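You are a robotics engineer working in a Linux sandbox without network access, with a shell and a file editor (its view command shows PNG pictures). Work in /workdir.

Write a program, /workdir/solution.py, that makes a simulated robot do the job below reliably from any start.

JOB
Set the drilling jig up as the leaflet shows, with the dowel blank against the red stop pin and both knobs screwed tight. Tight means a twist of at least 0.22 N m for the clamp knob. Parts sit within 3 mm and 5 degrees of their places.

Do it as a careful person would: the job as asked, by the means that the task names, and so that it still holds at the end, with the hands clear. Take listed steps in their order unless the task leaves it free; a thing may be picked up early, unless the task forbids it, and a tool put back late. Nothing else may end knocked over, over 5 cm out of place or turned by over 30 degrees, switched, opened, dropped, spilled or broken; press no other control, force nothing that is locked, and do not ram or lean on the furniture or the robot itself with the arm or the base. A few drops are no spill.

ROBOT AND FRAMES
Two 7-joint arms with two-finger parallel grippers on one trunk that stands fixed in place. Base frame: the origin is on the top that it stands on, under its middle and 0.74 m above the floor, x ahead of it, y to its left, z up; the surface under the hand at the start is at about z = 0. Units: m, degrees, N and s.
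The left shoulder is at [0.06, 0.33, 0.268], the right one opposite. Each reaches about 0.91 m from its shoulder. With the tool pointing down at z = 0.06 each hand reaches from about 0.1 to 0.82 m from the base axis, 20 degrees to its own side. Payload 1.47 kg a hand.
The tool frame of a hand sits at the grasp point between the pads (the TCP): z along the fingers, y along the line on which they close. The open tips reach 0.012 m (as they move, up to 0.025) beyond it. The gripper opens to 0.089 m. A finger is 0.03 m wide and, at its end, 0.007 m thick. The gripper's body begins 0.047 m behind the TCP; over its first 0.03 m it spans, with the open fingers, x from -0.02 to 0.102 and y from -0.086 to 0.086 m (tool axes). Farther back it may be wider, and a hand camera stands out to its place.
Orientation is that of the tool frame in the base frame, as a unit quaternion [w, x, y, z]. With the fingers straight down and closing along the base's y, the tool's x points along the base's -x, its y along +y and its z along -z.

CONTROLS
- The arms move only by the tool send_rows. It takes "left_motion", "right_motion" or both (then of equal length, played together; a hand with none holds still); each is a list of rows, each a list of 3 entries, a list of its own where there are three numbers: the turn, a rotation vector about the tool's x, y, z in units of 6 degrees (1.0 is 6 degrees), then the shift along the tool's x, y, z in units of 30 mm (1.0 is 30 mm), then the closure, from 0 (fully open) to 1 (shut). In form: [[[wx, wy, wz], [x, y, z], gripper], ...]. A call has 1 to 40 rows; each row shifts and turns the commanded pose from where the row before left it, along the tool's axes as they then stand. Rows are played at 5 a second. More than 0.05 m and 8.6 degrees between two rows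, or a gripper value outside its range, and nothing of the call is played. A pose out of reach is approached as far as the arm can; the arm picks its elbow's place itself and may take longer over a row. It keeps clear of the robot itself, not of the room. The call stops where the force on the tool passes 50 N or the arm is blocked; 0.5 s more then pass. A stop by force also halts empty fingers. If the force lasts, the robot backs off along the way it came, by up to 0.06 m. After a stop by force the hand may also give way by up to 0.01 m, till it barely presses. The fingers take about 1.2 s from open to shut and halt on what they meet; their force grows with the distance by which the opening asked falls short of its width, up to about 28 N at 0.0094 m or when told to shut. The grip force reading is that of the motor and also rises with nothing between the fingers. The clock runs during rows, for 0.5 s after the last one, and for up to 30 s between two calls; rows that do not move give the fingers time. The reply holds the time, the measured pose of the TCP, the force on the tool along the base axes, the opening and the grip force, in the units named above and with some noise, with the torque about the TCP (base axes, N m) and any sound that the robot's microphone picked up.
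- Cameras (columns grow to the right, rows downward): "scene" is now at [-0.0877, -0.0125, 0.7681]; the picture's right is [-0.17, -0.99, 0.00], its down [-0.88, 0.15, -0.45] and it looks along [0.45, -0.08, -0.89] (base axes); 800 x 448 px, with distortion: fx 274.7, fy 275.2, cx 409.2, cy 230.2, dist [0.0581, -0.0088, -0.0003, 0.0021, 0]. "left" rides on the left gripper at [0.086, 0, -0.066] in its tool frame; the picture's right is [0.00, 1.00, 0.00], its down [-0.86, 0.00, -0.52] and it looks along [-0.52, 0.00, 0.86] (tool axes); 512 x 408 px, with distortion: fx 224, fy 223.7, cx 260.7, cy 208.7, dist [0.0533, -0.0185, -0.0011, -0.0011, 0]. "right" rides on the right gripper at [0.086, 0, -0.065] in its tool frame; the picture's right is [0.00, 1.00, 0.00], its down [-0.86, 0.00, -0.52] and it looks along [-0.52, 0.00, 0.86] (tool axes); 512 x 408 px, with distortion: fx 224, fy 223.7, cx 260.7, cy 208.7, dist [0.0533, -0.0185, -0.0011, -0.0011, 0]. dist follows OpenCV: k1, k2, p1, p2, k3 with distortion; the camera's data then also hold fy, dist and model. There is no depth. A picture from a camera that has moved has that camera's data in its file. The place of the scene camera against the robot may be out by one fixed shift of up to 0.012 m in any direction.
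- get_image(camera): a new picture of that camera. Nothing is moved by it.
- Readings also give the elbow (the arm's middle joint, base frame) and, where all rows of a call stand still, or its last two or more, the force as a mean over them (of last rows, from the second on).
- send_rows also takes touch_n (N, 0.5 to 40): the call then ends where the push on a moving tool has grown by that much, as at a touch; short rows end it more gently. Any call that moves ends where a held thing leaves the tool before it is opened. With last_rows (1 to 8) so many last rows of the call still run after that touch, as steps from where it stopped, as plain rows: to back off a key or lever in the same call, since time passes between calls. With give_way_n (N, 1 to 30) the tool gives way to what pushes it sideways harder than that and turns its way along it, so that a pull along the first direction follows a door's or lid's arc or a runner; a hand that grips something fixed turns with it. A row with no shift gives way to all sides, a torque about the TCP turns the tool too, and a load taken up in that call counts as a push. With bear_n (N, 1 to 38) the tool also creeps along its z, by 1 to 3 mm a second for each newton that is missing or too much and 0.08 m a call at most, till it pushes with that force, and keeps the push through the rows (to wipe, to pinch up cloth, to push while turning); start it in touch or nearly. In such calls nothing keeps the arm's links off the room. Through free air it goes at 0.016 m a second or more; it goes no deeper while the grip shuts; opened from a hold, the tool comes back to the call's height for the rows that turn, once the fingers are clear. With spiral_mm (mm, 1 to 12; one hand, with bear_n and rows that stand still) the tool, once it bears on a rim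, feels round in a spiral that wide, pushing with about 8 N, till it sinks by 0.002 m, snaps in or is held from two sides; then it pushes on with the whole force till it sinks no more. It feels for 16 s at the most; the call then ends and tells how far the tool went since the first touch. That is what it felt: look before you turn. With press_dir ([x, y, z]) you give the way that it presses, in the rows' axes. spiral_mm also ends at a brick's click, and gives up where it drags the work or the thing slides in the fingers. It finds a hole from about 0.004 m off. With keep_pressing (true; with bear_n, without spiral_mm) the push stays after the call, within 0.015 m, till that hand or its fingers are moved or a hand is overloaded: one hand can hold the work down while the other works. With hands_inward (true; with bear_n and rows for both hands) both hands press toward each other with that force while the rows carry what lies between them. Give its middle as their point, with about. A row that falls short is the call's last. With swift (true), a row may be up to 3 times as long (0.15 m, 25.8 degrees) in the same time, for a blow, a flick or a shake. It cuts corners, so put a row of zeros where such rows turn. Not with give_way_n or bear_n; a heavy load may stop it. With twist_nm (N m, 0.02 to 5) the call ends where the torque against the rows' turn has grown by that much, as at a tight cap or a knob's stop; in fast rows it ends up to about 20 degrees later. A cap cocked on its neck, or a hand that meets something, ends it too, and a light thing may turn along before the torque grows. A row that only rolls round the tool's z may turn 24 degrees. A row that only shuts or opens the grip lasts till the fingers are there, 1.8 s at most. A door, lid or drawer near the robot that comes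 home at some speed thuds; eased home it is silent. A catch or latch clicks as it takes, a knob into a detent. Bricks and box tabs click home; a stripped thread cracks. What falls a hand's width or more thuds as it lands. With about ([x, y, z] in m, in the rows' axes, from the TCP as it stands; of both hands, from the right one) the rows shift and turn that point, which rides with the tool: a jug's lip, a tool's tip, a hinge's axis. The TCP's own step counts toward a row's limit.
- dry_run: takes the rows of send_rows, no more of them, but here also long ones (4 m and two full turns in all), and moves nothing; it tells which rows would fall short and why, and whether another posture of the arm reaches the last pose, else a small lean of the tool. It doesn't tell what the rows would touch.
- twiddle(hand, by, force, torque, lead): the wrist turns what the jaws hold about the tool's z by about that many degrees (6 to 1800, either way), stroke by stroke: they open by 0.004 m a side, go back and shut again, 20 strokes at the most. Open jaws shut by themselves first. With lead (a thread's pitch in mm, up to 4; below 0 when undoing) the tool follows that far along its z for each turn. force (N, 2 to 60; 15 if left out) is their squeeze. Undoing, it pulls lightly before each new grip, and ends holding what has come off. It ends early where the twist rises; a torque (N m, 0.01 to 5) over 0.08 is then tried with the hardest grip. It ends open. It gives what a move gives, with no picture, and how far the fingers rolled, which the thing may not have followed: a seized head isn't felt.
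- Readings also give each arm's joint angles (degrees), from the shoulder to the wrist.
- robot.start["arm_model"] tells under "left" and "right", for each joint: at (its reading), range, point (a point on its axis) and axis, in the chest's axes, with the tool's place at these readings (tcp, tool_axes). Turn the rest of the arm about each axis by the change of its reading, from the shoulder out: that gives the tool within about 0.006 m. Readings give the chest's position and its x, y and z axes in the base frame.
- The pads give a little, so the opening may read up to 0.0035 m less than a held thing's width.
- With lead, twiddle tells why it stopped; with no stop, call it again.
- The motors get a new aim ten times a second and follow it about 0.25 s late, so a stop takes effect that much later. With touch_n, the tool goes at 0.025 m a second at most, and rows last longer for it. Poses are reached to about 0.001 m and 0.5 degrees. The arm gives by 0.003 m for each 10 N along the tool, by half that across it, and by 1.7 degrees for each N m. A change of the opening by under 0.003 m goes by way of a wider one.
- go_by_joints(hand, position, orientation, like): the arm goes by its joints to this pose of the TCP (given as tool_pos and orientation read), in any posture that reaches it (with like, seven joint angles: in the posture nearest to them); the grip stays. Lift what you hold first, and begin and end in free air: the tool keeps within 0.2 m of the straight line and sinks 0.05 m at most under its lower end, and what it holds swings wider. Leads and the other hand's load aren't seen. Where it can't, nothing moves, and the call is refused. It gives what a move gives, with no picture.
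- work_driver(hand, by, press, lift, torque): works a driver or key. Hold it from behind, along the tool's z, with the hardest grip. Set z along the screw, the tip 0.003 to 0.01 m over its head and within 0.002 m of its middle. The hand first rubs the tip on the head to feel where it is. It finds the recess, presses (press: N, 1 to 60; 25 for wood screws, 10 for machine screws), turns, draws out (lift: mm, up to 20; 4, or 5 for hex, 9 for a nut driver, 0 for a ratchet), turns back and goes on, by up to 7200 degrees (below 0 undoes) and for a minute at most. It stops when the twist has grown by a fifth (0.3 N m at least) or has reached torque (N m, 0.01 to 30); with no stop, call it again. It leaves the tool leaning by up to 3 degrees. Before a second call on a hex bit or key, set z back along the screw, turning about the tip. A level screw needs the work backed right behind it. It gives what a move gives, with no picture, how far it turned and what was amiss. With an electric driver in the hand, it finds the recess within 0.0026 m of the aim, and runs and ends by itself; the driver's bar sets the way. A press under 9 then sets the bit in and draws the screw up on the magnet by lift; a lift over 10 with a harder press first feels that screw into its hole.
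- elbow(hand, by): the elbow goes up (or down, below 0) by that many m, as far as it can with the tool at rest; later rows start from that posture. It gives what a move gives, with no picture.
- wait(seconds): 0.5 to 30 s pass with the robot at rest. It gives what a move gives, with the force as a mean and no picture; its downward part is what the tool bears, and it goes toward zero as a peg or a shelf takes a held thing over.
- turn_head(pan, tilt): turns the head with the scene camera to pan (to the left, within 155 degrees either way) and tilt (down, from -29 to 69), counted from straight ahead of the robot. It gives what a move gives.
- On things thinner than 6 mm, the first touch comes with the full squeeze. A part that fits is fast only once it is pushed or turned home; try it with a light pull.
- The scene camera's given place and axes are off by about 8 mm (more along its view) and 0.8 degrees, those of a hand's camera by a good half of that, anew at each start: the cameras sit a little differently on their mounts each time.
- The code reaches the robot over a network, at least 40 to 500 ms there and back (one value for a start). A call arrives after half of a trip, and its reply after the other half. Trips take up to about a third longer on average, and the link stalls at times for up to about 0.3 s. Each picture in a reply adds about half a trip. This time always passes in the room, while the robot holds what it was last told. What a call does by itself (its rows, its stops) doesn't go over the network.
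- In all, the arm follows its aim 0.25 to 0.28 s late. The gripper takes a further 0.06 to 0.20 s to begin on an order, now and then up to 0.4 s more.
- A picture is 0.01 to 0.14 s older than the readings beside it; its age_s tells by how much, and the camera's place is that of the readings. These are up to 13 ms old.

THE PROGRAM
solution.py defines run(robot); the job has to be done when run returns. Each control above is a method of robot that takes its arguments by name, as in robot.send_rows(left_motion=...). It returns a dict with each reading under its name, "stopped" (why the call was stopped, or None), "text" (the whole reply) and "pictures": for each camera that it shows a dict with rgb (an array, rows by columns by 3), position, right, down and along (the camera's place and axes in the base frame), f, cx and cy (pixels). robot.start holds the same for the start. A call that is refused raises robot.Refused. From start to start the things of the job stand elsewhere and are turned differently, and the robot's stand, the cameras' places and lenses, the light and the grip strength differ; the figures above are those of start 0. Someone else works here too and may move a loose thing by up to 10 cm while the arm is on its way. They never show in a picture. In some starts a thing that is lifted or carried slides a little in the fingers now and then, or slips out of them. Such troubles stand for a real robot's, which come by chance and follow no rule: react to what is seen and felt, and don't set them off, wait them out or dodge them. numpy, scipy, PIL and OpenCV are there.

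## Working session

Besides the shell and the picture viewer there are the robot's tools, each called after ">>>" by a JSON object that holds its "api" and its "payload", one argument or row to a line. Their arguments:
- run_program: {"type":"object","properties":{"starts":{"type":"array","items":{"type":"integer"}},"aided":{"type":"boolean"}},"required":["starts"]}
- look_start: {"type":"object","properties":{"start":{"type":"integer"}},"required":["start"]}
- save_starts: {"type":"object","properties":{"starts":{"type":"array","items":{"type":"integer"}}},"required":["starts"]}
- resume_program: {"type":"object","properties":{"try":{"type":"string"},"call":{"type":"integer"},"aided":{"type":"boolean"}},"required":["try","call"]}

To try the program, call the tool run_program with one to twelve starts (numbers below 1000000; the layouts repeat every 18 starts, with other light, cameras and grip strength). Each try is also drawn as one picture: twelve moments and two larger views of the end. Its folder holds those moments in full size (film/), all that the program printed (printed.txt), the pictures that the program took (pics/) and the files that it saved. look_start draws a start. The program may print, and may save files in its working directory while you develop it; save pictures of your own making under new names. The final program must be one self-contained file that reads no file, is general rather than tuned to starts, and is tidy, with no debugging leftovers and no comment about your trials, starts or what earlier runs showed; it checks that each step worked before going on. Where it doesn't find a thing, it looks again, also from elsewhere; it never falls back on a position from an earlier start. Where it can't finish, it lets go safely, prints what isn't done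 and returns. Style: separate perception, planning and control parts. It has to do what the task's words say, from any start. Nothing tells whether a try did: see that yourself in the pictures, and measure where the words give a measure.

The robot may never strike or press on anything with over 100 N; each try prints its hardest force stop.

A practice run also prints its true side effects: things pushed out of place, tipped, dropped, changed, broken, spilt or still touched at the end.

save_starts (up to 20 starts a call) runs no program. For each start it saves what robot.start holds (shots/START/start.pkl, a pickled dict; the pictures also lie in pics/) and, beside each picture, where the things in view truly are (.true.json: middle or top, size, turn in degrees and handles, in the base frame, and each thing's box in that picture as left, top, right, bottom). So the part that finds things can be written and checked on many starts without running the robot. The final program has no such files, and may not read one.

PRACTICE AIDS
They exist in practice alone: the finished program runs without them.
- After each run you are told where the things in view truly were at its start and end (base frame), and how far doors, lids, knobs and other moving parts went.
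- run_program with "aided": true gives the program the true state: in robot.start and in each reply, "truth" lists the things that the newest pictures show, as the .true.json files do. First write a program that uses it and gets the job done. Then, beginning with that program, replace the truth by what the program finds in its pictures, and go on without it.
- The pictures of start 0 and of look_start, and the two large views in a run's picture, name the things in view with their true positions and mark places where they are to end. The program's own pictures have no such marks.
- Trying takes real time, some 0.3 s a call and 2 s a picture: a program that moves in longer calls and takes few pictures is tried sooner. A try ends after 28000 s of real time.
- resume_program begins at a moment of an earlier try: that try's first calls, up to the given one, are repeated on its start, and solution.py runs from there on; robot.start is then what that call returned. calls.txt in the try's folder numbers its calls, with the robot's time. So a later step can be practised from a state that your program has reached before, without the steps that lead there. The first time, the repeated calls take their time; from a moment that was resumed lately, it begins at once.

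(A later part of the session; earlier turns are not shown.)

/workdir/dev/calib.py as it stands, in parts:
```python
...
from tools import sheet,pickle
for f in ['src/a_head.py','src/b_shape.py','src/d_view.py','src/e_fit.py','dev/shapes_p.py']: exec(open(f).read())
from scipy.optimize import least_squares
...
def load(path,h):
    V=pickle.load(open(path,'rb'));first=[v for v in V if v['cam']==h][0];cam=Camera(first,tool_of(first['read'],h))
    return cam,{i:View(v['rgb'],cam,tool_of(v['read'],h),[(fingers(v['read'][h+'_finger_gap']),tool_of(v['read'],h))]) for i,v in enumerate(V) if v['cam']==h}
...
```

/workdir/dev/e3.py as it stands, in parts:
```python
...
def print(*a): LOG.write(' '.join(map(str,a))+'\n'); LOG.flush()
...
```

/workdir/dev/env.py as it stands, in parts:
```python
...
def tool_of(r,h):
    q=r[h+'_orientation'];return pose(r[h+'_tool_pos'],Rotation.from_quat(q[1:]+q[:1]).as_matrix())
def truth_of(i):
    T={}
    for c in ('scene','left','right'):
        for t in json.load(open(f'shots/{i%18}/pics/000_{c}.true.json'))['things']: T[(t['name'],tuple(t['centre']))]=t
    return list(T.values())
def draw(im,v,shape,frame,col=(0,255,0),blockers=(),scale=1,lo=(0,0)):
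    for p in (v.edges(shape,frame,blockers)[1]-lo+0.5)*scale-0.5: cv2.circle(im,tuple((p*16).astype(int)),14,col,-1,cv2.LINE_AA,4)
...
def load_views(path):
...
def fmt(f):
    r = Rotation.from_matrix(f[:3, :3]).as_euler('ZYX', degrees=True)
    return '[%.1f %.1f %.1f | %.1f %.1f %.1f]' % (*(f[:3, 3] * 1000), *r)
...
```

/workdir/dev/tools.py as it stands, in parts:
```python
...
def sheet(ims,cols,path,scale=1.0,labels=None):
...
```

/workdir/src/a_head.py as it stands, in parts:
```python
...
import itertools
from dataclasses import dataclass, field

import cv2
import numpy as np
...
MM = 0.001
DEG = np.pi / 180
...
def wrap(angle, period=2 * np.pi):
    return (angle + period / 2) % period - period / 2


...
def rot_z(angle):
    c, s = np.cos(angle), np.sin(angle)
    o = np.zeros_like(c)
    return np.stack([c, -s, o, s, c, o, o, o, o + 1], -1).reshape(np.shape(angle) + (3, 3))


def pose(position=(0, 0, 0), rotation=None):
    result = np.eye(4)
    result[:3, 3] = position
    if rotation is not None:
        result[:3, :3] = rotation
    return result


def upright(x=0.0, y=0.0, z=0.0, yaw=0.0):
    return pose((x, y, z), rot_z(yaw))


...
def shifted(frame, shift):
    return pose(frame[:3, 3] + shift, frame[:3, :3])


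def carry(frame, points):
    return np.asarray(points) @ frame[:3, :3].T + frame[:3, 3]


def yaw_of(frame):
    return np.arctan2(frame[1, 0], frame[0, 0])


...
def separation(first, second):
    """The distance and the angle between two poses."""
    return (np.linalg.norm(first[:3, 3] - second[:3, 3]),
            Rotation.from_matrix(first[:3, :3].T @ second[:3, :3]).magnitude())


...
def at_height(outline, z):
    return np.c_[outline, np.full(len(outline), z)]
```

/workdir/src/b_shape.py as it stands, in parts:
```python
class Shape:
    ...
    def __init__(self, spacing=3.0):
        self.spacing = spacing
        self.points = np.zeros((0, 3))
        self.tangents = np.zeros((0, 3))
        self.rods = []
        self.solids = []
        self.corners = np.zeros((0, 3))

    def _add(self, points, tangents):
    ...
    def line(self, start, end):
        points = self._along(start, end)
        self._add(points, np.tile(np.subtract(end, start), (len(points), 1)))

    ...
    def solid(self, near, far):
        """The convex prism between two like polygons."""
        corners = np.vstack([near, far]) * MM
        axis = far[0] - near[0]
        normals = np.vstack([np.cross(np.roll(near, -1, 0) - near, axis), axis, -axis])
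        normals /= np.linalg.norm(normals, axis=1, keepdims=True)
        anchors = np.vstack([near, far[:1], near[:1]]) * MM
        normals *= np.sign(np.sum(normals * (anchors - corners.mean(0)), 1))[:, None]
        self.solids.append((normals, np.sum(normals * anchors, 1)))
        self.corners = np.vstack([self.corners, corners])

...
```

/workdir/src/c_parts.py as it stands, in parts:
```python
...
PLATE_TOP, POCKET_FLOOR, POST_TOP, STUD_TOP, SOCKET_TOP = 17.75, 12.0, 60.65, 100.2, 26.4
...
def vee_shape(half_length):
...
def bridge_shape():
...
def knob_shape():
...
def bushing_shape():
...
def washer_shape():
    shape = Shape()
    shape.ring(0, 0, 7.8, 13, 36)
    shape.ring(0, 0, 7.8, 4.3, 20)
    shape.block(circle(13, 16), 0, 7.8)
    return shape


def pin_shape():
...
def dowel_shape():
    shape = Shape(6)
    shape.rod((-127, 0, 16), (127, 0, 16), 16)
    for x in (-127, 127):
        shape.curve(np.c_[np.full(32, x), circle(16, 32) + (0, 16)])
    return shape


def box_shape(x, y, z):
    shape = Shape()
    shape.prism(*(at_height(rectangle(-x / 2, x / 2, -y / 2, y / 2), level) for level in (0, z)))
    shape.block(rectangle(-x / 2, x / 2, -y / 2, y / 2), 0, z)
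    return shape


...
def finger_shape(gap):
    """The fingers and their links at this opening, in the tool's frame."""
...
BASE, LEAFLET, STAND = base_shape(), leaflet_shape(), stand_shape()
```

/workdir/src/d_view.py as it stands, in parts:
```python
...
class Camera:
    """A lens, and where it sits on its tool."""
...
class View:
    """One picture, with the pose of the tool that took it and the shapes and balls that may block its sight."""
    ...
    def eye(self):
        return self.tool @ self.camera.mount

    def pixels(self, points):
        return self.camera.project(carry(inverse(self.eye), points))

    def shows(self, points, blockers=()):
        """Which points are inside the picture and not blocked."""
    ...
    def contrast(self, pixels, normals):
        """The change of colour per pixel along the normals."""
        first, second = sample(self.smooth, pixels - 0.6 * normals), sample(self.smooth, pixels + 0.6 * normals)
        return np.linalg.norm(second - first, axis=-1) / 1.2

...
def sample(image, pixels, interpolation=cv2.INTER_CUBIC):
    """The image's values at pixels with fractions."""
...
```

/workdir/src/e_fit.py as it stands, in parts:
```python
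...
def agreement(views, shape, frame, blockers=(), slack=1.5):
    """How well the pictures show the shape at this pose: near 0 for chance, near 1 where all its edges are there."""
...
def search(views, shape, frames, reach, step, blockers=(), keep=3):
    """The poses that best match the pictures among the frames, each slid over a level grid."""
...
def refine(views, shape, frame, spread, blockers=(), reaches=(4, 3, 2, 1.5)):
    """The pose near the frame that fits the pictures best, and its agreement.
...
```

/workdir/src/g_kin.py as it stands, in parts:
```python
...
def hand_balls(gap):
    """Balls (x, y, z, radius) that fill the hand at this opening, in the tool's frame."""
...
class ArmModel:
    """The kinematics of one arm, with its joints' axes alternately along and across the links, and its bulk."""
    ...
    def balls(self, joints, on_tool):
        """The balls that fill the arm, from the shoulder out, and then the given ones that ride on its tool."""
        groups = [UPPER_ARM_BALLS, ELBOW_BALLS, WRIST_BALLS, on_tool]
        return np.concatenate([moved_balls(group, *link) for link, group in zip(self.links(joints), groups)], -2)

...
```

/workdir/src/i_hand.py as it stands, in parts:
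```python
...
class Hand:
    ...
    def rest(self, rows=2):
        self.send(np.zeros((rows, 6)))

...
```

```bash
cd /workdir && cat > tmp/t.py <<'E'
exec(open('dev/env.py').read())
cal=pickle.load(open('tmp/cal5.pkl','rb'))
import collections
S=collections.defaultdict(list)
for s in (12,13,2,7,5,15):
    H,V,C=load_views(f'runs/005_start{s}')
    b,H['right'].camera.mount,H['left'].camera.mount=cal[s]
    T={}
    for h in V:
        for v in V[h]:
            for t in v.truth or []: T[(t['name'],tuple(t['centre']))]=t
    for h in V:
        casts=[]
        for v in V[h]:
            lg=np.log(v.smooth+8);ch=np.dstack([lg[...,0]-lg[...,1],lg[...,1]-lg[...,2],lg.mean(2)])
            g=at_height(np.stack(np.meshgrid(np.arange(0.1,b[0,3]+0.15,0.01),np.arange(b[1,3]-0.4,b[1,3]+0.35,0.01)),-1).reshape(-1,2),0)
            g=g[v.shows(g,[(BASE,b)])];c0=np.median(sample(ch,v.pixels(g)),0);casts.append(c0)
            S['table'].extend((sample(ch,v.pixels(g))-c0)[::5])
            for (n,c),t in T.items():
                p=np.array([c])
                if n=='stop pin': p=p+(0,0,0.02)
                if n in('thick washer','drill bushing','clamp knob'): p=p*(1,1,2)+(0.01,0,0)
                if n=='guide bridge': p=p*(1,1,2)
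                if n=='pin stand': p=p*(1,1,2)+(0.013,0,0)
                if v.shows(p,[(BASE,b)])[0]: S[n].append(sample(ch,v.pixels(p))[0]-c0)
            p=carry(b,np.random.uniform([-.14,-.06,.018],[.14,.06,.018],(5,3)));p=p[v.shows(p)]
            if len(p): S['base'].extend(sample(ch,v.pixels(p))-c0)
        print(s,h,np.mean(casts,0),np.std(casts,0))
for n,a in S.items(): print(n.ljust(22),len(a),*np.percentile(a,[3,20,50,80,97],axis=0).T.round(2))
E
python3 tmp/t.py
```

```text
12 left [0.03  0.063 4.868] [0.004 0.006 0.164]
12 right [-0.003  0.023  4.949] [0.003 0.007 0.147]
13 left [0.056 0.089 4.921] [0.001 0.002 0.141]
13 right [0.06  0.091 4.948] [0.004 0.004 0.131]
2 left [-0.009 -0.007  5.05 ] [0.023 0.025 0.08 ]
2 right [-0.009 -0.028  5.04 ] [0.027 0.03  0.121]
7 left [-0.058 -0.013  5.114] [0.001 0.002 0.081]
7 right [-0.018 -0.013  5.268] [0.002 0.003 0.112]
5 left [0.038 0.034 4.895] [0.001 0.002 0.089]
5 right [0.035 0.032 5.085] [0.001 0.002 0.102]
15 left [-0.011 -0.012  5.157] [0.001 0.001 0.111]
15 right [-0.015  0.02   5.107] [0.002 0.003 0.131]
table                  24236 [-0.05 -0.01 -0.    0.01  0.17] [-0.04 -0.01  0.    0.01  0.26] [-0.63 -0.19  0.    0.14  0.37]
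grooved backer         41 [0.03 0.1  0.15 0.17 0.19] [0.16 0.25 0.28 0.3  0.32] [-0.36 -0.08  0.08  0.21  0.43]
stop pin               48 [0.76 0.84 0.93 0.98 1.05] [0.08 0.11 0.15 0.16 0.22] [-0.75 -0.63 -0.53 -0.33 -0.09]
dowel blank            55 [0.03 0.07 0.1  0.15 0.16] [0.13 0.17 0.2  0.22 0.24] [0.01 0.17 0.28 0.4  0.5 ]
clamp knob             100 [-0.01  0.01  0.03  0.04  0.07] [-0.02  0.01  0.03  0.06  0.12] [-0.97 -0.81 -0.69 -0.45 -0.16]
pin stand              47 [0.14 0.2  0.21 0.23 0.77] [0.1  0.26 0.3  0.32 0.33] [-0.42 -0.2  -0.03  0.04  0.12]
drilling jig leaflet   16 [-0.03 -0.01  0.01  0.02  0.04] [-0.01  0.01  0.03  0.04  0.06] [0.37 0.42 0.52 0.56 0.58]
single dowel rest      58 [0.07 0.1  0.13 0.16 0.21] [0.17 0.19 0.21 0.24 0.25] [-0.59 -0.03  0.16  0.33  0.42]
thumb nut              61 [0.07 0.19 0.22 0.25 0.27] [0.59 0.75 0.85 0.94 1.06] [-0.86 -0.65 -0.45 -0.21 -0.06]
small gear             74 [0.21 0.24 0.26 0.28 0.29] [0.33 0.37 0.38 0.42 0.43] [-0.64 -0.55 -0.47 -0.33 -0.18]
base                   399 [0.16 0.21 0.26 0.29 0.34] [0.1  0.15 0.22 0.26 0.36] [-1.   -0.49 -0.21 -0.06  0.19]
tail cradle            56 [-0.77 -0.69 -0.61 -0.52 -0.35] [-0.06 -0.05 -0.03 -0.02  0.02] [-1.18 -0.9  -0.69 -0.55 -0.35]
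guide bridge           45 [-0.03 -0.01  0.02  0.08  0.15] [0.05 0.11 0.15 0.22 0.29] [0.14 0.24 0.31 0.48 0.57]
thick washer           124 [-0.04 -0.01  0.01  0.03  0.06] [-0.03 -0.01  0.01  0.03  0.06] [0.2  0.34 0.44 0.58 0.76]
crank gear             25 [0.67 0.69 0.75 0.8  0.97] [0.12 0.13 0.15 0.18 0.23] [-1.2  -0.82 -0.66 -0.43 -0.32]
drill bushing          94 [-0.03  0.    0.02  0.04  0.05] [-0.04 -0.01  0.02  0.04  0.06] [-0.29 -0.11  0.06  0.29  0.48]
rope twister leaflet   1 [-0.01 -0.01 -0.01 -0.01 -0.01] [0.03 0.03 0.03 0.03 0.03] [0.33 0.33 0.33 0.33 0.33]
axle cap               15 [-0.02 -0.01 -0.01  0.03  0.07] [-0.03 -0.02 -0.01  0.02  0.05] [-1.29 -0.99 -0.66 -0.6  -0.12]
centre gear            1 [-0.24 -0.24 -0.24 -0.24 -0.24] [0.43 0.43 0.43 0.43 0.43] [-0.76 -0.76 -0.76 -0.76 -0.76]
horseshoe plate        1 [0.02 0.02 0.02 0.02 0.02] [0.01 0.01 0.01 0.01 0.01] [-0.42 -0.42 -0.42 -0.42 -0.42]
```

```bash
cd /workdir && python3 - <<'E'
s=open('src/d_view.py').read()
s=s.replace('''    def pixels(self, points):
''','''    @cached_property
    def tones(self):
        """For each pixel its redness and yellowness, counted from the table's grey, and its brightness."""
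        red, green, blue = np.moveaxis(np.log(self.smooth + 8), 2, 0)
        tones = np.dstack([red - green, green - blue, (red + green + blue) / 3])
        table = table_grid((0, 0.6), (-0.7, 0.5), 0.01).reshape(-1, 3)
        seen = sample(tones[..., :2], self.pixels(table[self.shows(table)]))
        tones[..., :2] -= np.median(np.vstack([seen[np.abs(seen - 0.02).max(1) < 0.13], (0, 0)]), 0)
        return tones

    def pixels(self, points):
''')
open('src/d_view.py','w').write(s)
s=open('src/a_head.py').read()
s=s.replace("from dataclasses import dataclass, field\n","from dataclasses import dataclass, field\nfrom functools import cached_property\n")
s+='''

def table_grid(x_range, y_range, step, z=0.0):
    """Points on a level, with rows along x and columns along y."""
    x, y = np.meshgrid(np.arange(*x_range, step), np.arange(*y_range, step), indexing="ij")
    return np.dstack([x, y, np.full(x.shape, z)])
'''
open('src/a_head.py','w').write(s)
s=open('src/f_find.py').read()
s='''

def has_colour(tones, colour):
    red, yellow = tones[..., 0], tones[..., 1]
    (least_red, most_red), (least_yellow, most_yellow) = COLOURS[colour]
    return (red > least_red) & (red < most_red) & (yellow > least_yellow) & (yellow < most_yellow)


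COLOURS = {"brown": ((0.15, 0.45), (0.07, 0.4)), "pale wood": ((-0.06, 0.26), (0.07, 0.42)),
           "teal": ((-2, -0.2), (-0.3, 0.2)), "red": ((0.5, 3), (-0.2, 0.5)), "grey": ((-0.1, 0.12), (-0.1, 0.14))}


def cue(view, colour):
    """Where the picture may show a thing of this colour; on the grey table, grey things show by their edges."""
    coloured = has_colour(view.tones, colour).astype(np.float32)
    if colour != "grey":
        return coloured
    slope = ndimage.gaussian_gradient_magnitude(view.tones[..., 2], 0.8)
    return cv2.erode(coloured, np.ones((3, 3))) * np.clip(slope / 0.04 - 0.3, 0, 1)


def mosaic(views, grid, value, blockers=(), unseen=0.0):
    """For each point of the grid, the mean of value(view, points) over the views that show it."""
    points = grid.reshape(-1, 3)
    total, count = np.full(len(points), 1e-3 * unseen), np.full(len(points), 1e-3)
    for view in views:
        seen = view.shows(points, blockers)
        total[seen] += value(view, points[seen])
        count += seen
    return (total / count).reshape(grid.shape[:2])


def peaks(scores, grid, apart, count):
    """The grid's points with the highest scores above zero, each one a distance apart from the better ones."""
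    scores, found = scores.copy(), []
    while len(found) < count and scores.max() > 0:
        found.append(grid.reshape(-1, 3)[scores.argmax()])
        scores[np.linalg.norm(grid - found[-1], axis=2) < apart] = 0
    return found


def spots(views, colour, area, height, size, count, blockers=()):
    """The likeliest places in the area for a patch of this colour and size at this height."""
    step = max(size / 8, 3 * MM)
    grid = table_grid(*area, step, height)
    share = mosaic(views, grid, lambda view, points: sample(cue(view, colour), view.pixels(points)), blockers)
    inner, outer = (ndimage.gaussian_filter(share, width * size / step) for width in (0.3, 0.9))
    return peaks(inner - 0.7 * outer - 0.05, grid, 0.6 * max(size, 0.03), count)


def find_wall(views):
    """The y of the table's right-hand edge, where the wall begins."""
    grid = table_grid((0.1, 0.6), (-1.1, -0.41), 2 * MM)[::3, ::-1]

    def change(view, points):
        pixels = view.pixels(points)
        along = view.pixels(points + (MM, 0, 0)) - pixels
        return view.contrast(pixels, along[:, ::-1] * (1, -1) / np.linalg.norm(along, axis=1, keepdims=True))

    edges = []
    for view in views:
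        changes = mosaic([view], grid, change, unseen=-1)
        lines = [y for y, line in zip(grid[0, :, 1], changes.T)
                 if np.sum(line >= 0) > 25 and np.percentile(line[line >= 0], 35) > 4]
        edges += lines[:1]
    dbg('   wall', np.array(edges) / MM)  #dbg
    return float(np.median(edges)) if edges else None


def find_leaflets(views):
    """The leaflets that stand at the back of the table: each shows as a long step from its grey to paper white."""
    step = 4 * MM
    grid = table_grid((0.25, 0.7), (-1.0, 1.0), step)

    def rises(view, points):
        table, paper = (sample(view.tones, view.pixels(points + (x * MM, 0, 0))) for x in (-9, 9))
        return (paper[:, 2] - table[:, 2] > 0.15) & has_colour(paper, "grey")

    foot = ndimage.maximum_filter1d(mosaic(views, grid, rises, unseen=0.3), 3, 0)
    inner, outer = (ndimage.uniform_filter1d(foot, round(width / step), 1) for width in (0.42, 0.54))
    scores = ndimage.gaussian_filter(2 * inner - 0.54 / 0.42 * outer, 1.5)
    found = [upright(x, y) for x, y, _ in peaks(scores - 0.42, grid, 0.42, 2)]
    dbg('   leaflets', [fmt(f)[:13] for f in found], [scores.flat[np.linalg.norm(grid - f[:3, 3], axis=2).argmin()].round(2) for f in found])  #dbg
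    return [refine(views, LEAFLET, frame, [4 * MM, 4 * MM, 0, 0, 0, 0.02], reaches=(5, 4, 3))[0] for frame in found]


def find_base(views):
    """The jig's base, to a centimetre or so."""
    guesses = []
    for x, y, _ in spots(views, "brown", ((0.1, 0.6), (-0.7, 0.5)), PLATE_TOP * MM, 0.16, 2):
        frames = [upright(x, y, 0, yaw * DEG) for yaw in range(0, 360, 6)]
        guesses += search(views, BASE, frames, 0.06, 0.008, keep=4)
    guesses += [guess @ upright(yaw=np.pi) for guess in guesses]
    best, most = None, 0.4
    for guess in guesses:
        fits = [refine([view], BASE, guess, [0.01] * 3 + [0.005, 0.005, 0.03], reaches=(6, 4, 3, 2)) for view in views]
        frame, score = max(fits, key=lambda fit: fit[1])
        if score > most:
            best, most = upright(*frame[:2, 3], 0, yaw_of(frame)), score
    dbg('   base', best is not None and fmt(best), round(most, 2))  #dbg
    return best
'''+s
open('src/f_find.py','w').write(s)
E
cat >> dev/env.py <<'E'
def start_views(s):
    out=[]
    M={h:ArmModel(s['arm_model'][h],np.array(s['chest position'])) for h in('left','right')}
    B={h:np.vstack([M[h].column,M[h].balls(np.array(s[h+'_joint angles'])*DEG,hand_balls(0.089))]) for h in M}
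    for h in('left','right'):
        T=tool_of(s,h);o='left' if h=='right' else 'right'
        out.append(View(s['pictures'][h]['rgb'],Camera(s['pictures'][h],T),T,[(finger_shape(0.089),T)],np.vstack([B[o],B[h][:20]])))
    out.append(View(s['pictures']['scene']['rgb'],Camera(s['pictures']['scene'],np.eye(4)),np.eye(4),[],np.vstack(list(B.values()))))
    return out
E
cat > tmp/t.py <<'E'
exec(open('dev/env.py').read())
dbg=lambda *a: print(*a,end='')
for i in range(18):
    V=start_views(pickle.load(open(f'shots/{i}/start.pkl','rb')))
    ly=[t['centre'] for t in truth_of(i) if 'leaflet' in t['name']]
    t=time.time();print(i,(round(ly[0][0]-0.0965,3),ly[0][1]) if ly else '',end='')
    find_wall(V);L=find_leaflets(V);print([fmt(f)[:25] for f in L],end='');find_base(V);print('',round(time.time()-t,1))
E
python3 tmp/t.py
```

```text
0 (0.509, -0.083)   wall [-526. -536.]   leaflets ['[510.0 -84.0 ', '[550.0 568.0 '] [np.float64(0.56), np.float64(0.52)]['[511.8 -87.5 -0.0 | -0.3 ', '[551.3 579.5 0.0 | -0.4 -']   base [341.0 -82.0 0.0 | -90.1 0.0 0.0] 0.71 2.7
1 (0.514, -0.015)   wall [-486. -478.]   leaflets ['[534.0 620.0 ', '[514.0 -16.0 '] [np.float64(0.74), np.float64(0.57)]['[534.6 622.2 0.0 | -0.1 0', '[517.9 -15.1 -0.0 | 1.7 0']   base [332.5 -28.6 0.0 | -89.7 0.0 0.0] 0.68 2.7
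2 (0.517, -0.058)   wall [-520. -530.]   leaflets ['[518.0 596.0 ', '[518.0 -56.0 '] [np.float64(0.88), np.float64(0.86)]['[517.6 591.9 -0.0 | 0.0 -', '[520.6 -53.6 0.0 | -0.2 0']   base [330.2 -76.2 0.0 | -90.0 0.0 0.0] 0.61 2.7
3 (0.513, -0.135)   wall [-590. -576.]   leaflets ['[518.0 -136.0', '[526.0 536.0 '] [np.float64(0.89), np.float64(0.86)]['[517.3 -139.4 0.0 | -1.1 ', '[529.4 534.0 0.0 | -0.8 -']   base [332.0 -135.3 0.0 | -90.0 0.0 0.0] 0.62 2.4
4 (0.516, -0.035)   wall [-474. -478. -468.]   leaflets ['[518.0 -32.0 ', '[550.0 612.0 '] [np.float64(0.66), np.float64(0.59)]['[516.2 -36.2 0.0 | -0.8 0', '[549.5 610.8 0.0 | -1.2 -']   base [335.4 -32.6 0.0 | -90.5 0.0 0.0] 0.65 2.8
5 (0.52, -0.132)   wall [-582. -426.]   leaflets ['[526.0 560.0 ', '[526.0 -120.0'] [np.float64(0.81), np.float64(0.73)]['[531.4 560.7 0.0 | 0.3 -0', '[524.1 -125.7 0.0 | 0.2 -']   base [333.4 -134.4 0.0 | -90.1 0.0 0.0] 0.71 3.3
6 (0.52, -0.032)   wall [-472. -484. -478.]   leaflets ['[558.0 672.0 ', '[522.0 -36.0 '] [np.float64(0.72), np.float64(0.58)]['[557.8 666.6 -0.0 | -0.1 ', '[518.3 -38.4 0.0 | 0.5 -0']   base [339.5 -36.9 0.0 | -90.1 0.0 0.0] 0.65 3.2
7 (0.52, -0.132)   wall [-572. -578.]   leaflets ['[522.0 -128.0', '[534.0 544.0 '] [np.float64(0.87), np.float64(0.72)]['[521.5 -132.1 -0.0 | 0.9 ', '[534.3 540.1 0.0 | -0.8 0']   base [328.3 -131.8 0.0 | -90.0 0.0 0.0] 0.71 2.6
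8 (0.52, -0.132)   wall [-576.]   leaflets ['[526.0 -136.0', '[522.0 520.0 '] [np.float64(0.92), np.float64(0.85)]['[527.6 -136.2 -0.0 | 0.1 ', '[521.3 519.3 -0.0 | 1.0 0']   base [339.4 -137.1 0.0 | -90.1 0.0 0.0] 0.65 2.4
9 (0.52, -0.032)   wall [-482.]   leaflets ['[570.0 620.0 ', '[522.0 -32.0 '] [np.float64(0.58), np.float64(0.55)]['[571.2 622.9 0.0 | -0.8 0', '[521.3 -35.5 0.0 | 1.3 0.']   base [334.7 -31.7 0.0 | -89.7 0.0 0.0] 0.75 2.8
10 (0.52, -0.032)   wall [-478. -482.]   leaflets ['[526.0 656.0 ', '[530.0 -24.0 '] [np.float64(0.89), np.float64(0.76)]['[527.4 652.1 0.0 | 0.2 0.', '[528.0 -27.8 0.0 | -0.4 0']   base [337.8 -26.5 0.0 | -90.0 0.0 0.0] 0.66 2.4
11 (0.52, -0.032)   wall [-480. -474.]   leaflets ['[518.0 628.0 ', '[518.0 -32.0 '] [np.float64(0.89), np.float64(0.84)]['[518.1 621.2 -0.0 | -0.0 ', '[522.7 -36.4 0.0 | 1.5 -0']   base [330.0 -31.0 0.0 | -90.2 0.0 0.0] 0.7 3.1
12 (0.47, -0.032)   wall [-466. -490.]   leaflets ['[478.0 628.0 ', '[482.0 -24.0 '] [np.float64(0.86), np.float64(0.7)]['[480.1 626.8 0.0 | 0.3 0.', '[483.4 -25.6 0.0 | -0.4 0']   base [282.7 -26.2 0.0 | -89.7 0.0 0.0] 0.76 2.9
13    wall [-470. -778. -798.]   leaflets ['[410.0 -340.0', '[394.0 332.0 '] [np.float64(0.77), np.float64(0.59)]['[411.7 -341.2 -0.0 | 0.9 ', '[397.2 327.2 0.0 | 1.8 0.']   base [234.0 -332.1 0.0 | -89.7 0.0 0.0] 0.66 2.3
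14 (0.516, -0.028)   wall [-472. -494.]   leaflets ['[530.0 624.0 ', '[518.0 -16.0 '] [np.float64(0.86), np.float64(0.57)]['[532.7 625.6 0.0 | 0.5 -0', '[519.3 -20.2 -0.0 | -0.4 ']   base [323.4 -30.3 0.0 | -89.4 0.0 0.0] 0.7 3.0
15 (0.52, -0.082)   wall [-524. -526.]   leaflets ['[558.0 596.0 ', '[522.0 -88.0 '] [np.float64(0.69), np.float64(0.56)]['[558.2 594.4 -0.0 | -0.6 ', '[520.4 -83.0 0.0 | -0.5 -']   base [331.5 -83.9 0.0 | -90.0 0.0 0.0] 0.61 2.6
16 (0.517, -0.023)   wall [-480. -492.]   leaflets ['[546.0 624.0 ', '[522.0 -32.0 '] [np.float64(0.55), np.float64(0.42)]['[548.6 636.4 0.0 | 0.3 -0', '[523.1 -24.2 -0.0 | -0.8 ']   base [338.9 -35.7 0.0 | -89.7 0.0 0.0] 0.72 2.6
17 (0.52, -0.132)   wall [-580.]   leaflets ['[526.0 -132.0', '[526.0 524.0 '] [np.float64(0.7), np.float64(0.59)]['[526.3 -133.3 0.0 | -0.3 ', '[528.2 523.4 -0.0 | 0.1 0']   base [339.3 -129.4 0.0 | -90.3 0.0 0.0] 0.7 2.0
```

```bash
cd /workdir && python3 - <<'E'
s=open('src/c_parts.py').read()
s+='''

@dataclass(frozen=True, eq=False)
class Kind:
    """A sort of part. Its frame has the origin under its middle, as it stands in the jig."""
    name: str
    shape: Shape
    colour: str
    marks: tuple        # points (mm) that show in its colour from any side
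    period: float       # the turn about z (degrees) that leaves it looking the same; 0 if any does
    perch: float = 0.0  # how high (mm) its holder keeps it above the table


JIG = Kind("base", BASE, "brown", ((0, 0, 17), (60, 40, 17), (60, -40, 17)), 360)
BACKER = Kind("backer", vee_shape(41.8), "pale wood", ((25, 15, 18), (25, -15, 18), (-25, 15, 18), (-25, -15, 18)), 180)
CRADLE = Kind("tail cradle", vee_shape(14.9), "teal", ((0, 16, 18), (0, -16, 18), (0, 0, 6)), 180)
PIN = Kind("stop pin", pin_shape(), "red", ((0, 0, 44), (0, 0, 48), (0, 0, 52)), 0, 4)
DOWEL = Kind("dowel blank", dowel_shape(), "pale wood", tuple((x, 0, 16) for x in (-110, -30, 30, 110)), 180, 12)
BRIDGE = Kind("guide bridge", bridge_shape(), "pale wood", ((0, 35, 11), (0, -35, 11), (34, 14, 11), (-34, -14, 11)), 180)
BUSHING = Kind("drill bushing", bushing_shape(), "grey", ((11, 0, 26), (-11, 0, 26), (0, 11, 26), (0, -11, 26)), 0)
WASHER = Kind("washer", washer_shape(), "grey", ((9, 0, 6), (-9, 0, 6), (0, 9, 6), (0, -9, 6)), 0)
KNOB = Kind("clamp knob", knob_shape(), "grey", ((11, 0, 16), (-11, 0, 16), (0, 11, 16), (0, -11, 16)), 60)
PIN_STAND = Kind("pin stand", box_shape(40, 40, 16), "pale wood", ((13, 13, 12), (-13, 13, 12), (13, -13, 12)), 90)
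'''
open('src/c_parts.py','w').write(s)
s=open('src/f_find.py').read()
a=s.index('def spots(');b=s.index('def find_wall')
s=s[:a]+'''def footprint_filter(shape, frame, step):
    """Weights on a level grid that reward the shape's footprint, and count a margin round it against it."""
    corners = [carry(frame, solid)[:, :2] - frame[:2, 3] for solid in shape.hulls]
    half = int((np.abs(np.vstack(corners)).max() + 12 * MM) / step) + 1
    inside = np.zeros((2 * half + 1,) * 2, np.uint8)
    for solid in corners:
        cv2.fillConvexPoly(inside, cv2.convexHull(np.int32(16 * (solid[:, ::-1] / step + half))), 1, shift=4)
    beyond = ndimage.distance_transform_edt(1 - inside) * step
    margin = (beyond > 4 * MM) & (beyond <= 12 * MM)
    return np.float32(inside / inside.sum() - 0.6 * margin / margin.sum())


def turn_step(shape):
    """The turn that moves the shape's farthest corner by a few millimetres."""
    return min(6 * MM / np.linalg.norm(shape.corners - shape.corners.mean(0), axis=1).max(), 15 * DEG)


def spots(views, kind, rest, area, count, blockers=()):
    """The likeliest poses of a part in an area, going by its colour and footprint; rest gives its height and tilt."""
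    step = 3 * MM
    grid = table_grid(*area, step, 0.8 * carry(rest, kind.shape.corners)[:, 2].max())
    cues = {view: cue(view, kind.colour) for view in views}
    share = np.float32(mosaic(views, grid, lambda view, points: sample(cues[view], view.pixels(points)), blockers))
    period = kind.period * DEG if abs(rest[2, 2]) > 0.99 else 2 * np.pi
    frames = [upright(yaw=yaw) @ rest for yaw in np.arange(0, max(period, 1e-3), turn_step(kind.shape))]
    scores = np.array([cv2.filter2D(share, -1, footprint_filter(kind.shape, frame, step)) for frame in frames])
    return [shifted(frames[scores[:, row, column].argmax()], grid[row, column] * (1, 1, 0))
            for row, column in peaks(scores.max(0) - 0.04, grid, 0.02, count)]


def likeness(views, kind, frame, blockers=()):
    """How well the pictures show the part at this pose, in its edges and in its colour (0 to 1)."""
    marks = carry(frame, np.array(kind.marks) * MM)
    tones = np.vstack([sample(view.tones, view.pixels(marks))[view.shows(marks, blockers)] for view in views])
    coloured = np.mean(has_colour(tones, kind.colour)) if len(tones) else 0.0
    return agreement(views, kind.shape, frame, blockers) * min(0.3 + 1.4 * coloured, 1)


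def pinpoint(views, kind, guess, reach, blockers=()):
    """The part's pose within reach of a guess that has its height and tilt, and how like it the pictures are."""
    turns = (0,) if kind.period == 0 and abs(guess[2, 2]) > 0.99 else (0, -1, 1)
    frames = [pose(guess[:3, 3], rot_z(turn * turn_step(kind.shape)) @ guess[:3, :3]) for turn in turns]
    nearest = min(np.linalg.norm(view.eye[:3, 3] - guess[:3, 3]) for view in views)
    spread = [3 * MM, 3 * MM, 0, 0, 0, 0.1 if len(turns) > 1 else 0]
    fits = [refine(views, kind.shape, frame, spread, blockers, (3, 2, 1.5, 1.5))[0]
            for frame in search(views, kind.shape, frames, reach, np.clip(nearest / 100, 1.5 * MM, 3 * MM), blockers, 2)]
    return max([(frame, likeness(views, kind, frame, blockers)) for frame in fits], key=lambda fit: fit[1])


def find_parts(views, kind, rest, area, blockers=()):
    """The places in the area that look like the part, as poses and likenesses, the best first."""
    guesses = spots(views, kind, rest, area, 25 if kind.colour == "grey" else 6, blockers)
    found = []
    for frame, score in sorted((pinpoint(views, kind, guess, 0.012, blockers) for guess in guesses),
                               key=lambda fit: -fit[1]):
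        if all(separation(frame, other)[0] > 0.02 for other, _ in found):
            found.append((frame, score))
    return found


'''+s[b:]
s=s.replace('''    """The grid's points with the highest scores above zero, each one a distance apart from the better ones."""
    scores, found = scores.copy(), []
    while len(found) < count and scores.max() > 0:
        found.append(grid.reshape(-1, 3)[scores.argmax()])
        scores[np.linalg.norm(grid - found[-1], axis=2) < apart] = 0
''','''    """The grid's cells with the highest scores above zero, each one a distance apart from the better ones."""
    scores, found = scores.copy(), []
    while len(found) < count and scores.max() > 0:
        found.append(np.unravel_index(scores.argmax(), scores.shape))
        scores[np.linalg.norm(grid - grid[found[-1]], axis=2) < apart] = 0
''')
s=s.replace("found = [upright(x, y) for x, y, _ in peaks(scores - 0.42, grid, 0.42, 2)]","found = [pose(grid[cell]) for cell in peaks(scores - 0.35, grid, 0.42, 2)]")
s=s.replace('''    guesses = []
    for x, y, _ in spots(views, "brown", ((0.1, 0.6), (-0.7, 0.5)), PLATE_TOP * MM, 0.16, 2):
        frames = [upright(x, y, 0, yaw * DEG) for yaw in range(0, 360, 6)]
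        guesses += search(views, BASE, frames, 0.06, 0.008, keep=4)
    guesses += [guess @ upright(yaw=np.pi) for guess in guesses]
''','''    guesses = []
    for spot in spots(views, JIG, np.eye(4), ((0.0, 0.7), (-0.7, 0.5)), 1):
        for end in (0, 180):
            frames = [spot @ upright(yaw=(end + turn) * DEG) for turn in range(-15, 16, 3)]
            guesses += search(views, BASE, frames, 0.06, 0.006)
''')
s=s.replace("0.8 * carry(rest, kind.shape.corners)[:, 2].max())","carry(rest, np.array(kind.marks) * MM)[:, 2].mean())")
open('src/f_find.py','w').write(s)
s=open('src/b_shape.py').read()
s=s.replace("        self.corners = np.zeros((0, 3))\n","        self.hulls = []\n\n    @property\n    def corners(self):\n        return np.vstack(self.hulls)\n").replace("self.corners = np.vstack([self.corners, corners])","self.hulls.append(corners)")
open('src/b_shape.py','w').write(s)
E
cat > tmp/t.py <<'E'
exec(open('dev/env.py').read())
cal=pickle.load(open('tmp/cal5.pkl','rb'))
dbg=lambda *a: print(*a,end='')
NAMES={BACKER:'grooved backer',CRADLE:'tail cradle',PIN:'stop pin',DOWEL:'dowel blank',BRIDGE:'guide bridge',BUSHING:'drill bushing',WASHER:'thick washer',KNOB:'clamp knob',PIN_STAND:'pin stand'}
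for s in (12,13,2,7,5,15):
    H,V,C=load_views(f'runs/005_start{s}')
    b,H['right'].camera.mount,H['left'].camera.mount=cal[s]
    T={}
    for h in V:
        for v in V[h]:
            for t in v.truth or []: T[(t['name'],tuple(t['centre']))]=t
    views=V['right'];t=time.time()
    print(s,end='');w=find_wall(views);L=find_leaflets(views);print([fmt(f)[:25] for f in L],round(time.time()-t,1))
    bl=[(BASE,b)]+[(LEAFLET,f) for f in L]
    for k,n in NAMES.items():
        t=time.time()
        F=find_parts(views,k,upright(z=k.perch*MM),((0,0.7),(w,b[1,3]+0.5)),bl)
        line=''
        for f,sc in F[:4]:
            (nn,c),tt=min(T.items(),key=lambda it:np.linalg.norm(np.array(it[0][1][:2])-f[:2,3])+0.003*(it[0][0]!=n))
            e=(f[:2,3]-c[:2])/MM
            line+=f' {sc:.2f}:'+(('(%.1f,%.1f'%tuple(e))+(',%.1f)'%(wrap(yaw_of(f)-tt['yaw']*DEG,k.period*DEG)/DEG) if k.period else ')') if nn==n and np.abs(e).max()<8 else nn[:7] if np.abs(e).max()<30 else '?')
        print('  ',n[-8:].ljust(8),line,' t%.1f'%(time.time()-t))
E
python3 tmp/t.py
```

```text
12   wall [-478. -480. -478. -478. -480. -476.]   leaflets ['[470.0 656.0 ', '[474.0 -24.0 '] [np.float64(0.87), np.float64(0.75)]['[473.0 657.3 0.0 | 0.1 -0', '[474.1 -24.7 -0.0 | 0.0 0'] 0.9
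   d backer  0.72:(-0.0,0.2,-0.5) 0.21:? 0.19:? 0.13:?  t2.6
   l cradle  0.58:(-0.5,0.3,-0.4)  t2.4
   stop pin  0.45:(-0.5,0.2) 0.09:? 0.07:? 0.04:thumb n  t1.8
   el blank  0.85:(-0.5,-0.4,0.5) 0.61:? 0.58:?  t2.7
   e bridge  0.80:(0.5,-0.2,-0.5) 0.11:? 0.08:? 0.07:?  t2.6
    bushing  0.74:(-0.2,0.3) 0.73:(-0.0,-0.0) 0.24:? 0.24:small g  t4.7
   k washer  0.89:(-0.3,0.2) 0.86:(0.1,-0.6) 0.35:thumb n 0.26:guide b  t4.0
   amp knob  0.28:drill b 0.26:thick w 0.23:drill b 0.22:thick w  t5.3
   in stand  0.69:(-0.5,0.2,0.1) 0.37:? 0.28:? 0.25:?  t1.9
13   wall [-778. -776. -482. -774. -776. -468. -766. -488.]   leaflets ['[422.0 356.0 ', '[418.0 -328.0'] [np.float64(0.84), np.float64(0.75)]['[424.2 355.8 0.0 | 0.1 0.', '[416.5 -329.8 0.0 | 0.8 0'] 0.9
   d backer  0.26:? 0.19:? 0.16:? 0.07:(-1.0,-6.2,47.4)  t2.2
   l cradle  0.57:(0.2,0.4,0.1) 0.19:?  t2.3
   stop pin  0.55:(0.1,-0.4) 0.05:crank g 0.05:thumb n 0.04:?  t1.7
   el blank  0.72:(-0.0,-0.7,0.2) 0.53:? 0.47:? 0.47:?  t2.4
   e bridge  0.81:(-0.1,-0.4,0.4) 0.15:? 0.09:grooved 0.07:?  t2.4
    bushing  0.68:(-0.4,0.2) 0.64:(0.1,0.5) 0.26:? 0.20:small g  t4.4
   k washer  0.90:(0.2,0.6) 0.89:(-0.6,0.5) 0.31:? 0.31:?  t3.7
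   amp knob  0.31:(-1.1,3.2,-29.6) 0.25:drill b 0.24:? 0.24:thick w  t4.7
   in stand  0.58:(-0.4,-0.3,-0.2) 0.34:guide b 0.22:? 0.20:?  t1.8
2   wall [-528. -526. -524. -526. -528. -526.]   leaflets ['[522.0 608.0 ', '[518.0 -60.0 '] [np.float64(0.89), np.float64(0.68)]['[523.7 617.6 0.0 | -0.2 -', '[519.8 -59.2 -0.0 | 0.4 0'] 0.8
   d backer  0.67:(0.5,0.1,-0.1) 0.33:? 0.20:? 0.16:?  t2.4
   l cradle  0.63:(-0.3,-0.2,-0.2)  t2.5
   stop pin  0.57:(-0.1,-0.5) 0.08:thumb n 0.05:? -0.04:?  t1.8
   el blank  0.74:(-0.5,-0.6,0.3) 0.52:dowel b 0.46:? 0.44:?  t2.4
   e bridge  0.81:(0.3,-0.9,0.0) 0.10:? 0.09:? 0.08:?  t2.4
    bushing  0.67:(-0.2,-0.0) 0.64:(-0.3,0.6) 0.32:? 0.22:?  t4.8
   k washer  0.93:(-0.1,0.2) 0.89:(0.5,0.2) 0.35:? 0.32:?  t3.8
   amp knob  0.31:? 0.28:drill b 0.26:thick w 0.26:?  t4.6
   in stand  0.64:(-0.4,-0.3,-0.0) 0.22:? 0.22:? 0.15:grooved  t1.8
7   wall [-576. -578. -574. -576. -578. -578.]   leaflets ['[522.0 552.0 ', '[522.0 -132.0'] [np.float64(0.86), np.float64(0.79)]['[523.8 549.3 -0.0 | -0.1 ', '[523.1 -132.5 0.0 | -0.1 '] 0.9
   d backer  0.63:(-0.5,-1.5,0.2) 0.21:? 0.21:?  t2.6
   l cradle  0.63:(0.5,0.0,-0.1)  t2.6
   stop pin  0.59:(0.1,0.6) 0.07:? 0.06:? 0.05:thumb n  t1.8
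   el blank  0.68:(0.2,0.4,0.0) 0.45:dowel b 0.40:? 0.34:?  t2.4
   e bridge  0.75:(-0.2,-0.9,-0.5) 0.09:grooved 0.07:? 0.06:?  t2.4
    bushing  0.63:(0.0,0.6) 0.60:(0.3,1.0) 0.33:? 0.30:?  t4.8
   k washer  0.89:(0.8,-0.3) 0.86:(0.7,0.0) 0.45:? 0.34:?  t3.9
   amp knob  0.27:drill b 0.25:thick w 0.24:thick w 0.24:?  t4.9
   in stand  0.63:(0.1,0.7,0.5) 0.23:? 0.21:? 0.12:?  t1.7
5   wall [-578. -562. -576. -578.]   leaflets ['[522.0 552.0 ', '[522.0 -128.0'] [np.float64(0.86), np.float64(0.71)]['[523.9 542.9 -0.0 | -0.1 ', '[523.0 -131.9 0.0 | -0.2 '] 0.7
   d backer  0.66:(0.4,-0.5,-0.3) 0.25:? 0.24:? 0.21:dowel b  t2.6
   l cradle  0.62:(-0.2,0.5,0.0) 0.23:?  t2.3
   stop pin  0.59:(-0.1,0.5) 0.08:small g 0.07:? 0.06:crank g  t1.8
   el blank  0.77:(0.1,-0.2,-0.5) 0.58:dowel b 0.28:? 0.21:?  t2.1
   e bridge  0.84:(0.2,-0.5,0.2) 0.11:? 0.08:? 0.08:grooved  t2.5
    bushing  0.75:(0.3,-0.2) 0.62:(-0.8,0.2) 0.24:? 0.19:thick w  t4.5
   k washer  0.91:(-0.3,-0.1) 0.90:(-0.4,0.4) 0.31:? 0.29:?  t3.8
   amp knob  0.59:(-0.5,1.0,-2.8) 0.30:drill b 0.26:thick w 0.25:thick w  t4.6
   in stand  0.61:(-0.2,0.7,-0.1) 0.31:? 0.28:? 0.20:grooved  t1.8
15   wall [-530. -528. -516. -526. -528.]   leaflets ['[522.0 604.0 ', '[522.0 -76.0 '] [np.float64(0.85), np.float64(0.68)]['[523.1 604.2 -0.0 | -0.1 ', '[523.1 -76.7 -0.0 | -0.2 '] 0.7
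   d backer  0.71:(-0.2,-0.4,-0.3) 0.21:guide b 0.18:? 0.17:?  t2.2
   l cradle  0.59:(-0.0,0.1,-0.1)  t1.8
   stop pin  0.58:(0.4,0.2) 0.07:? 0.05:? 0.03:crank g  t1.5
   el blank  0.74:(0.3,-0.1,0.3) 0.49:? 0.47:dowel b 0.39:?  t2.2
   e bridge  0.83:(-0.1,-0.3,0.3) 0.12:grooved 0.11:? 0.10:?  t2.2
    bushing  0.69:(0.1,-0.2) 0.68:(1.0,0.1) 0.36:? 0.26:clamp k  t4.2
   k washer  0.92:(-0.2,0.8) 0.90:(0.3,0.8) 0.41:? 0.28:?  t3.6
   amp knob  0.37:(1.0,2.9,-28.5) 0.30:thick w 0.25:? 0.25:?  t4.4
   in stand  0.67:(0.2,0.2,0.6) 0.37:? 0.32:? 0.19:?  t1.6
```

```bash
cd /workdir && cat > tmp/t2.py <<'E'
exec(open('dev/env.py').read())
cal=pickle.load(open('tmp/cal5.pkl','rb'))
ims=[]
for s,p in ((7,(0.5205,-0.132)),(13,(0.4125,-0.338))):
    H,V,C=load_views(f'runs/005_start{s}')
    b,H['right'].camera.mount,H['left'].camera.mount=cal[s]
    for v in (V['left'][0],V['right'][0],V['right'][3]):
        im=v.rgb.astype(np.uint8);draw(im,v,LEAFLET,upright(*p,0,(s==13)*DEG),(255,0,0))
        if s==13: draw(im,v,BACKER.shape,upright(0.436,-0.032,0,-81*DEG))
        ims.append(im)
sheet(ims,3,'tmp/a.png',1.2)
E
python3 tmp/t2.py
```

```text
(no output)
```

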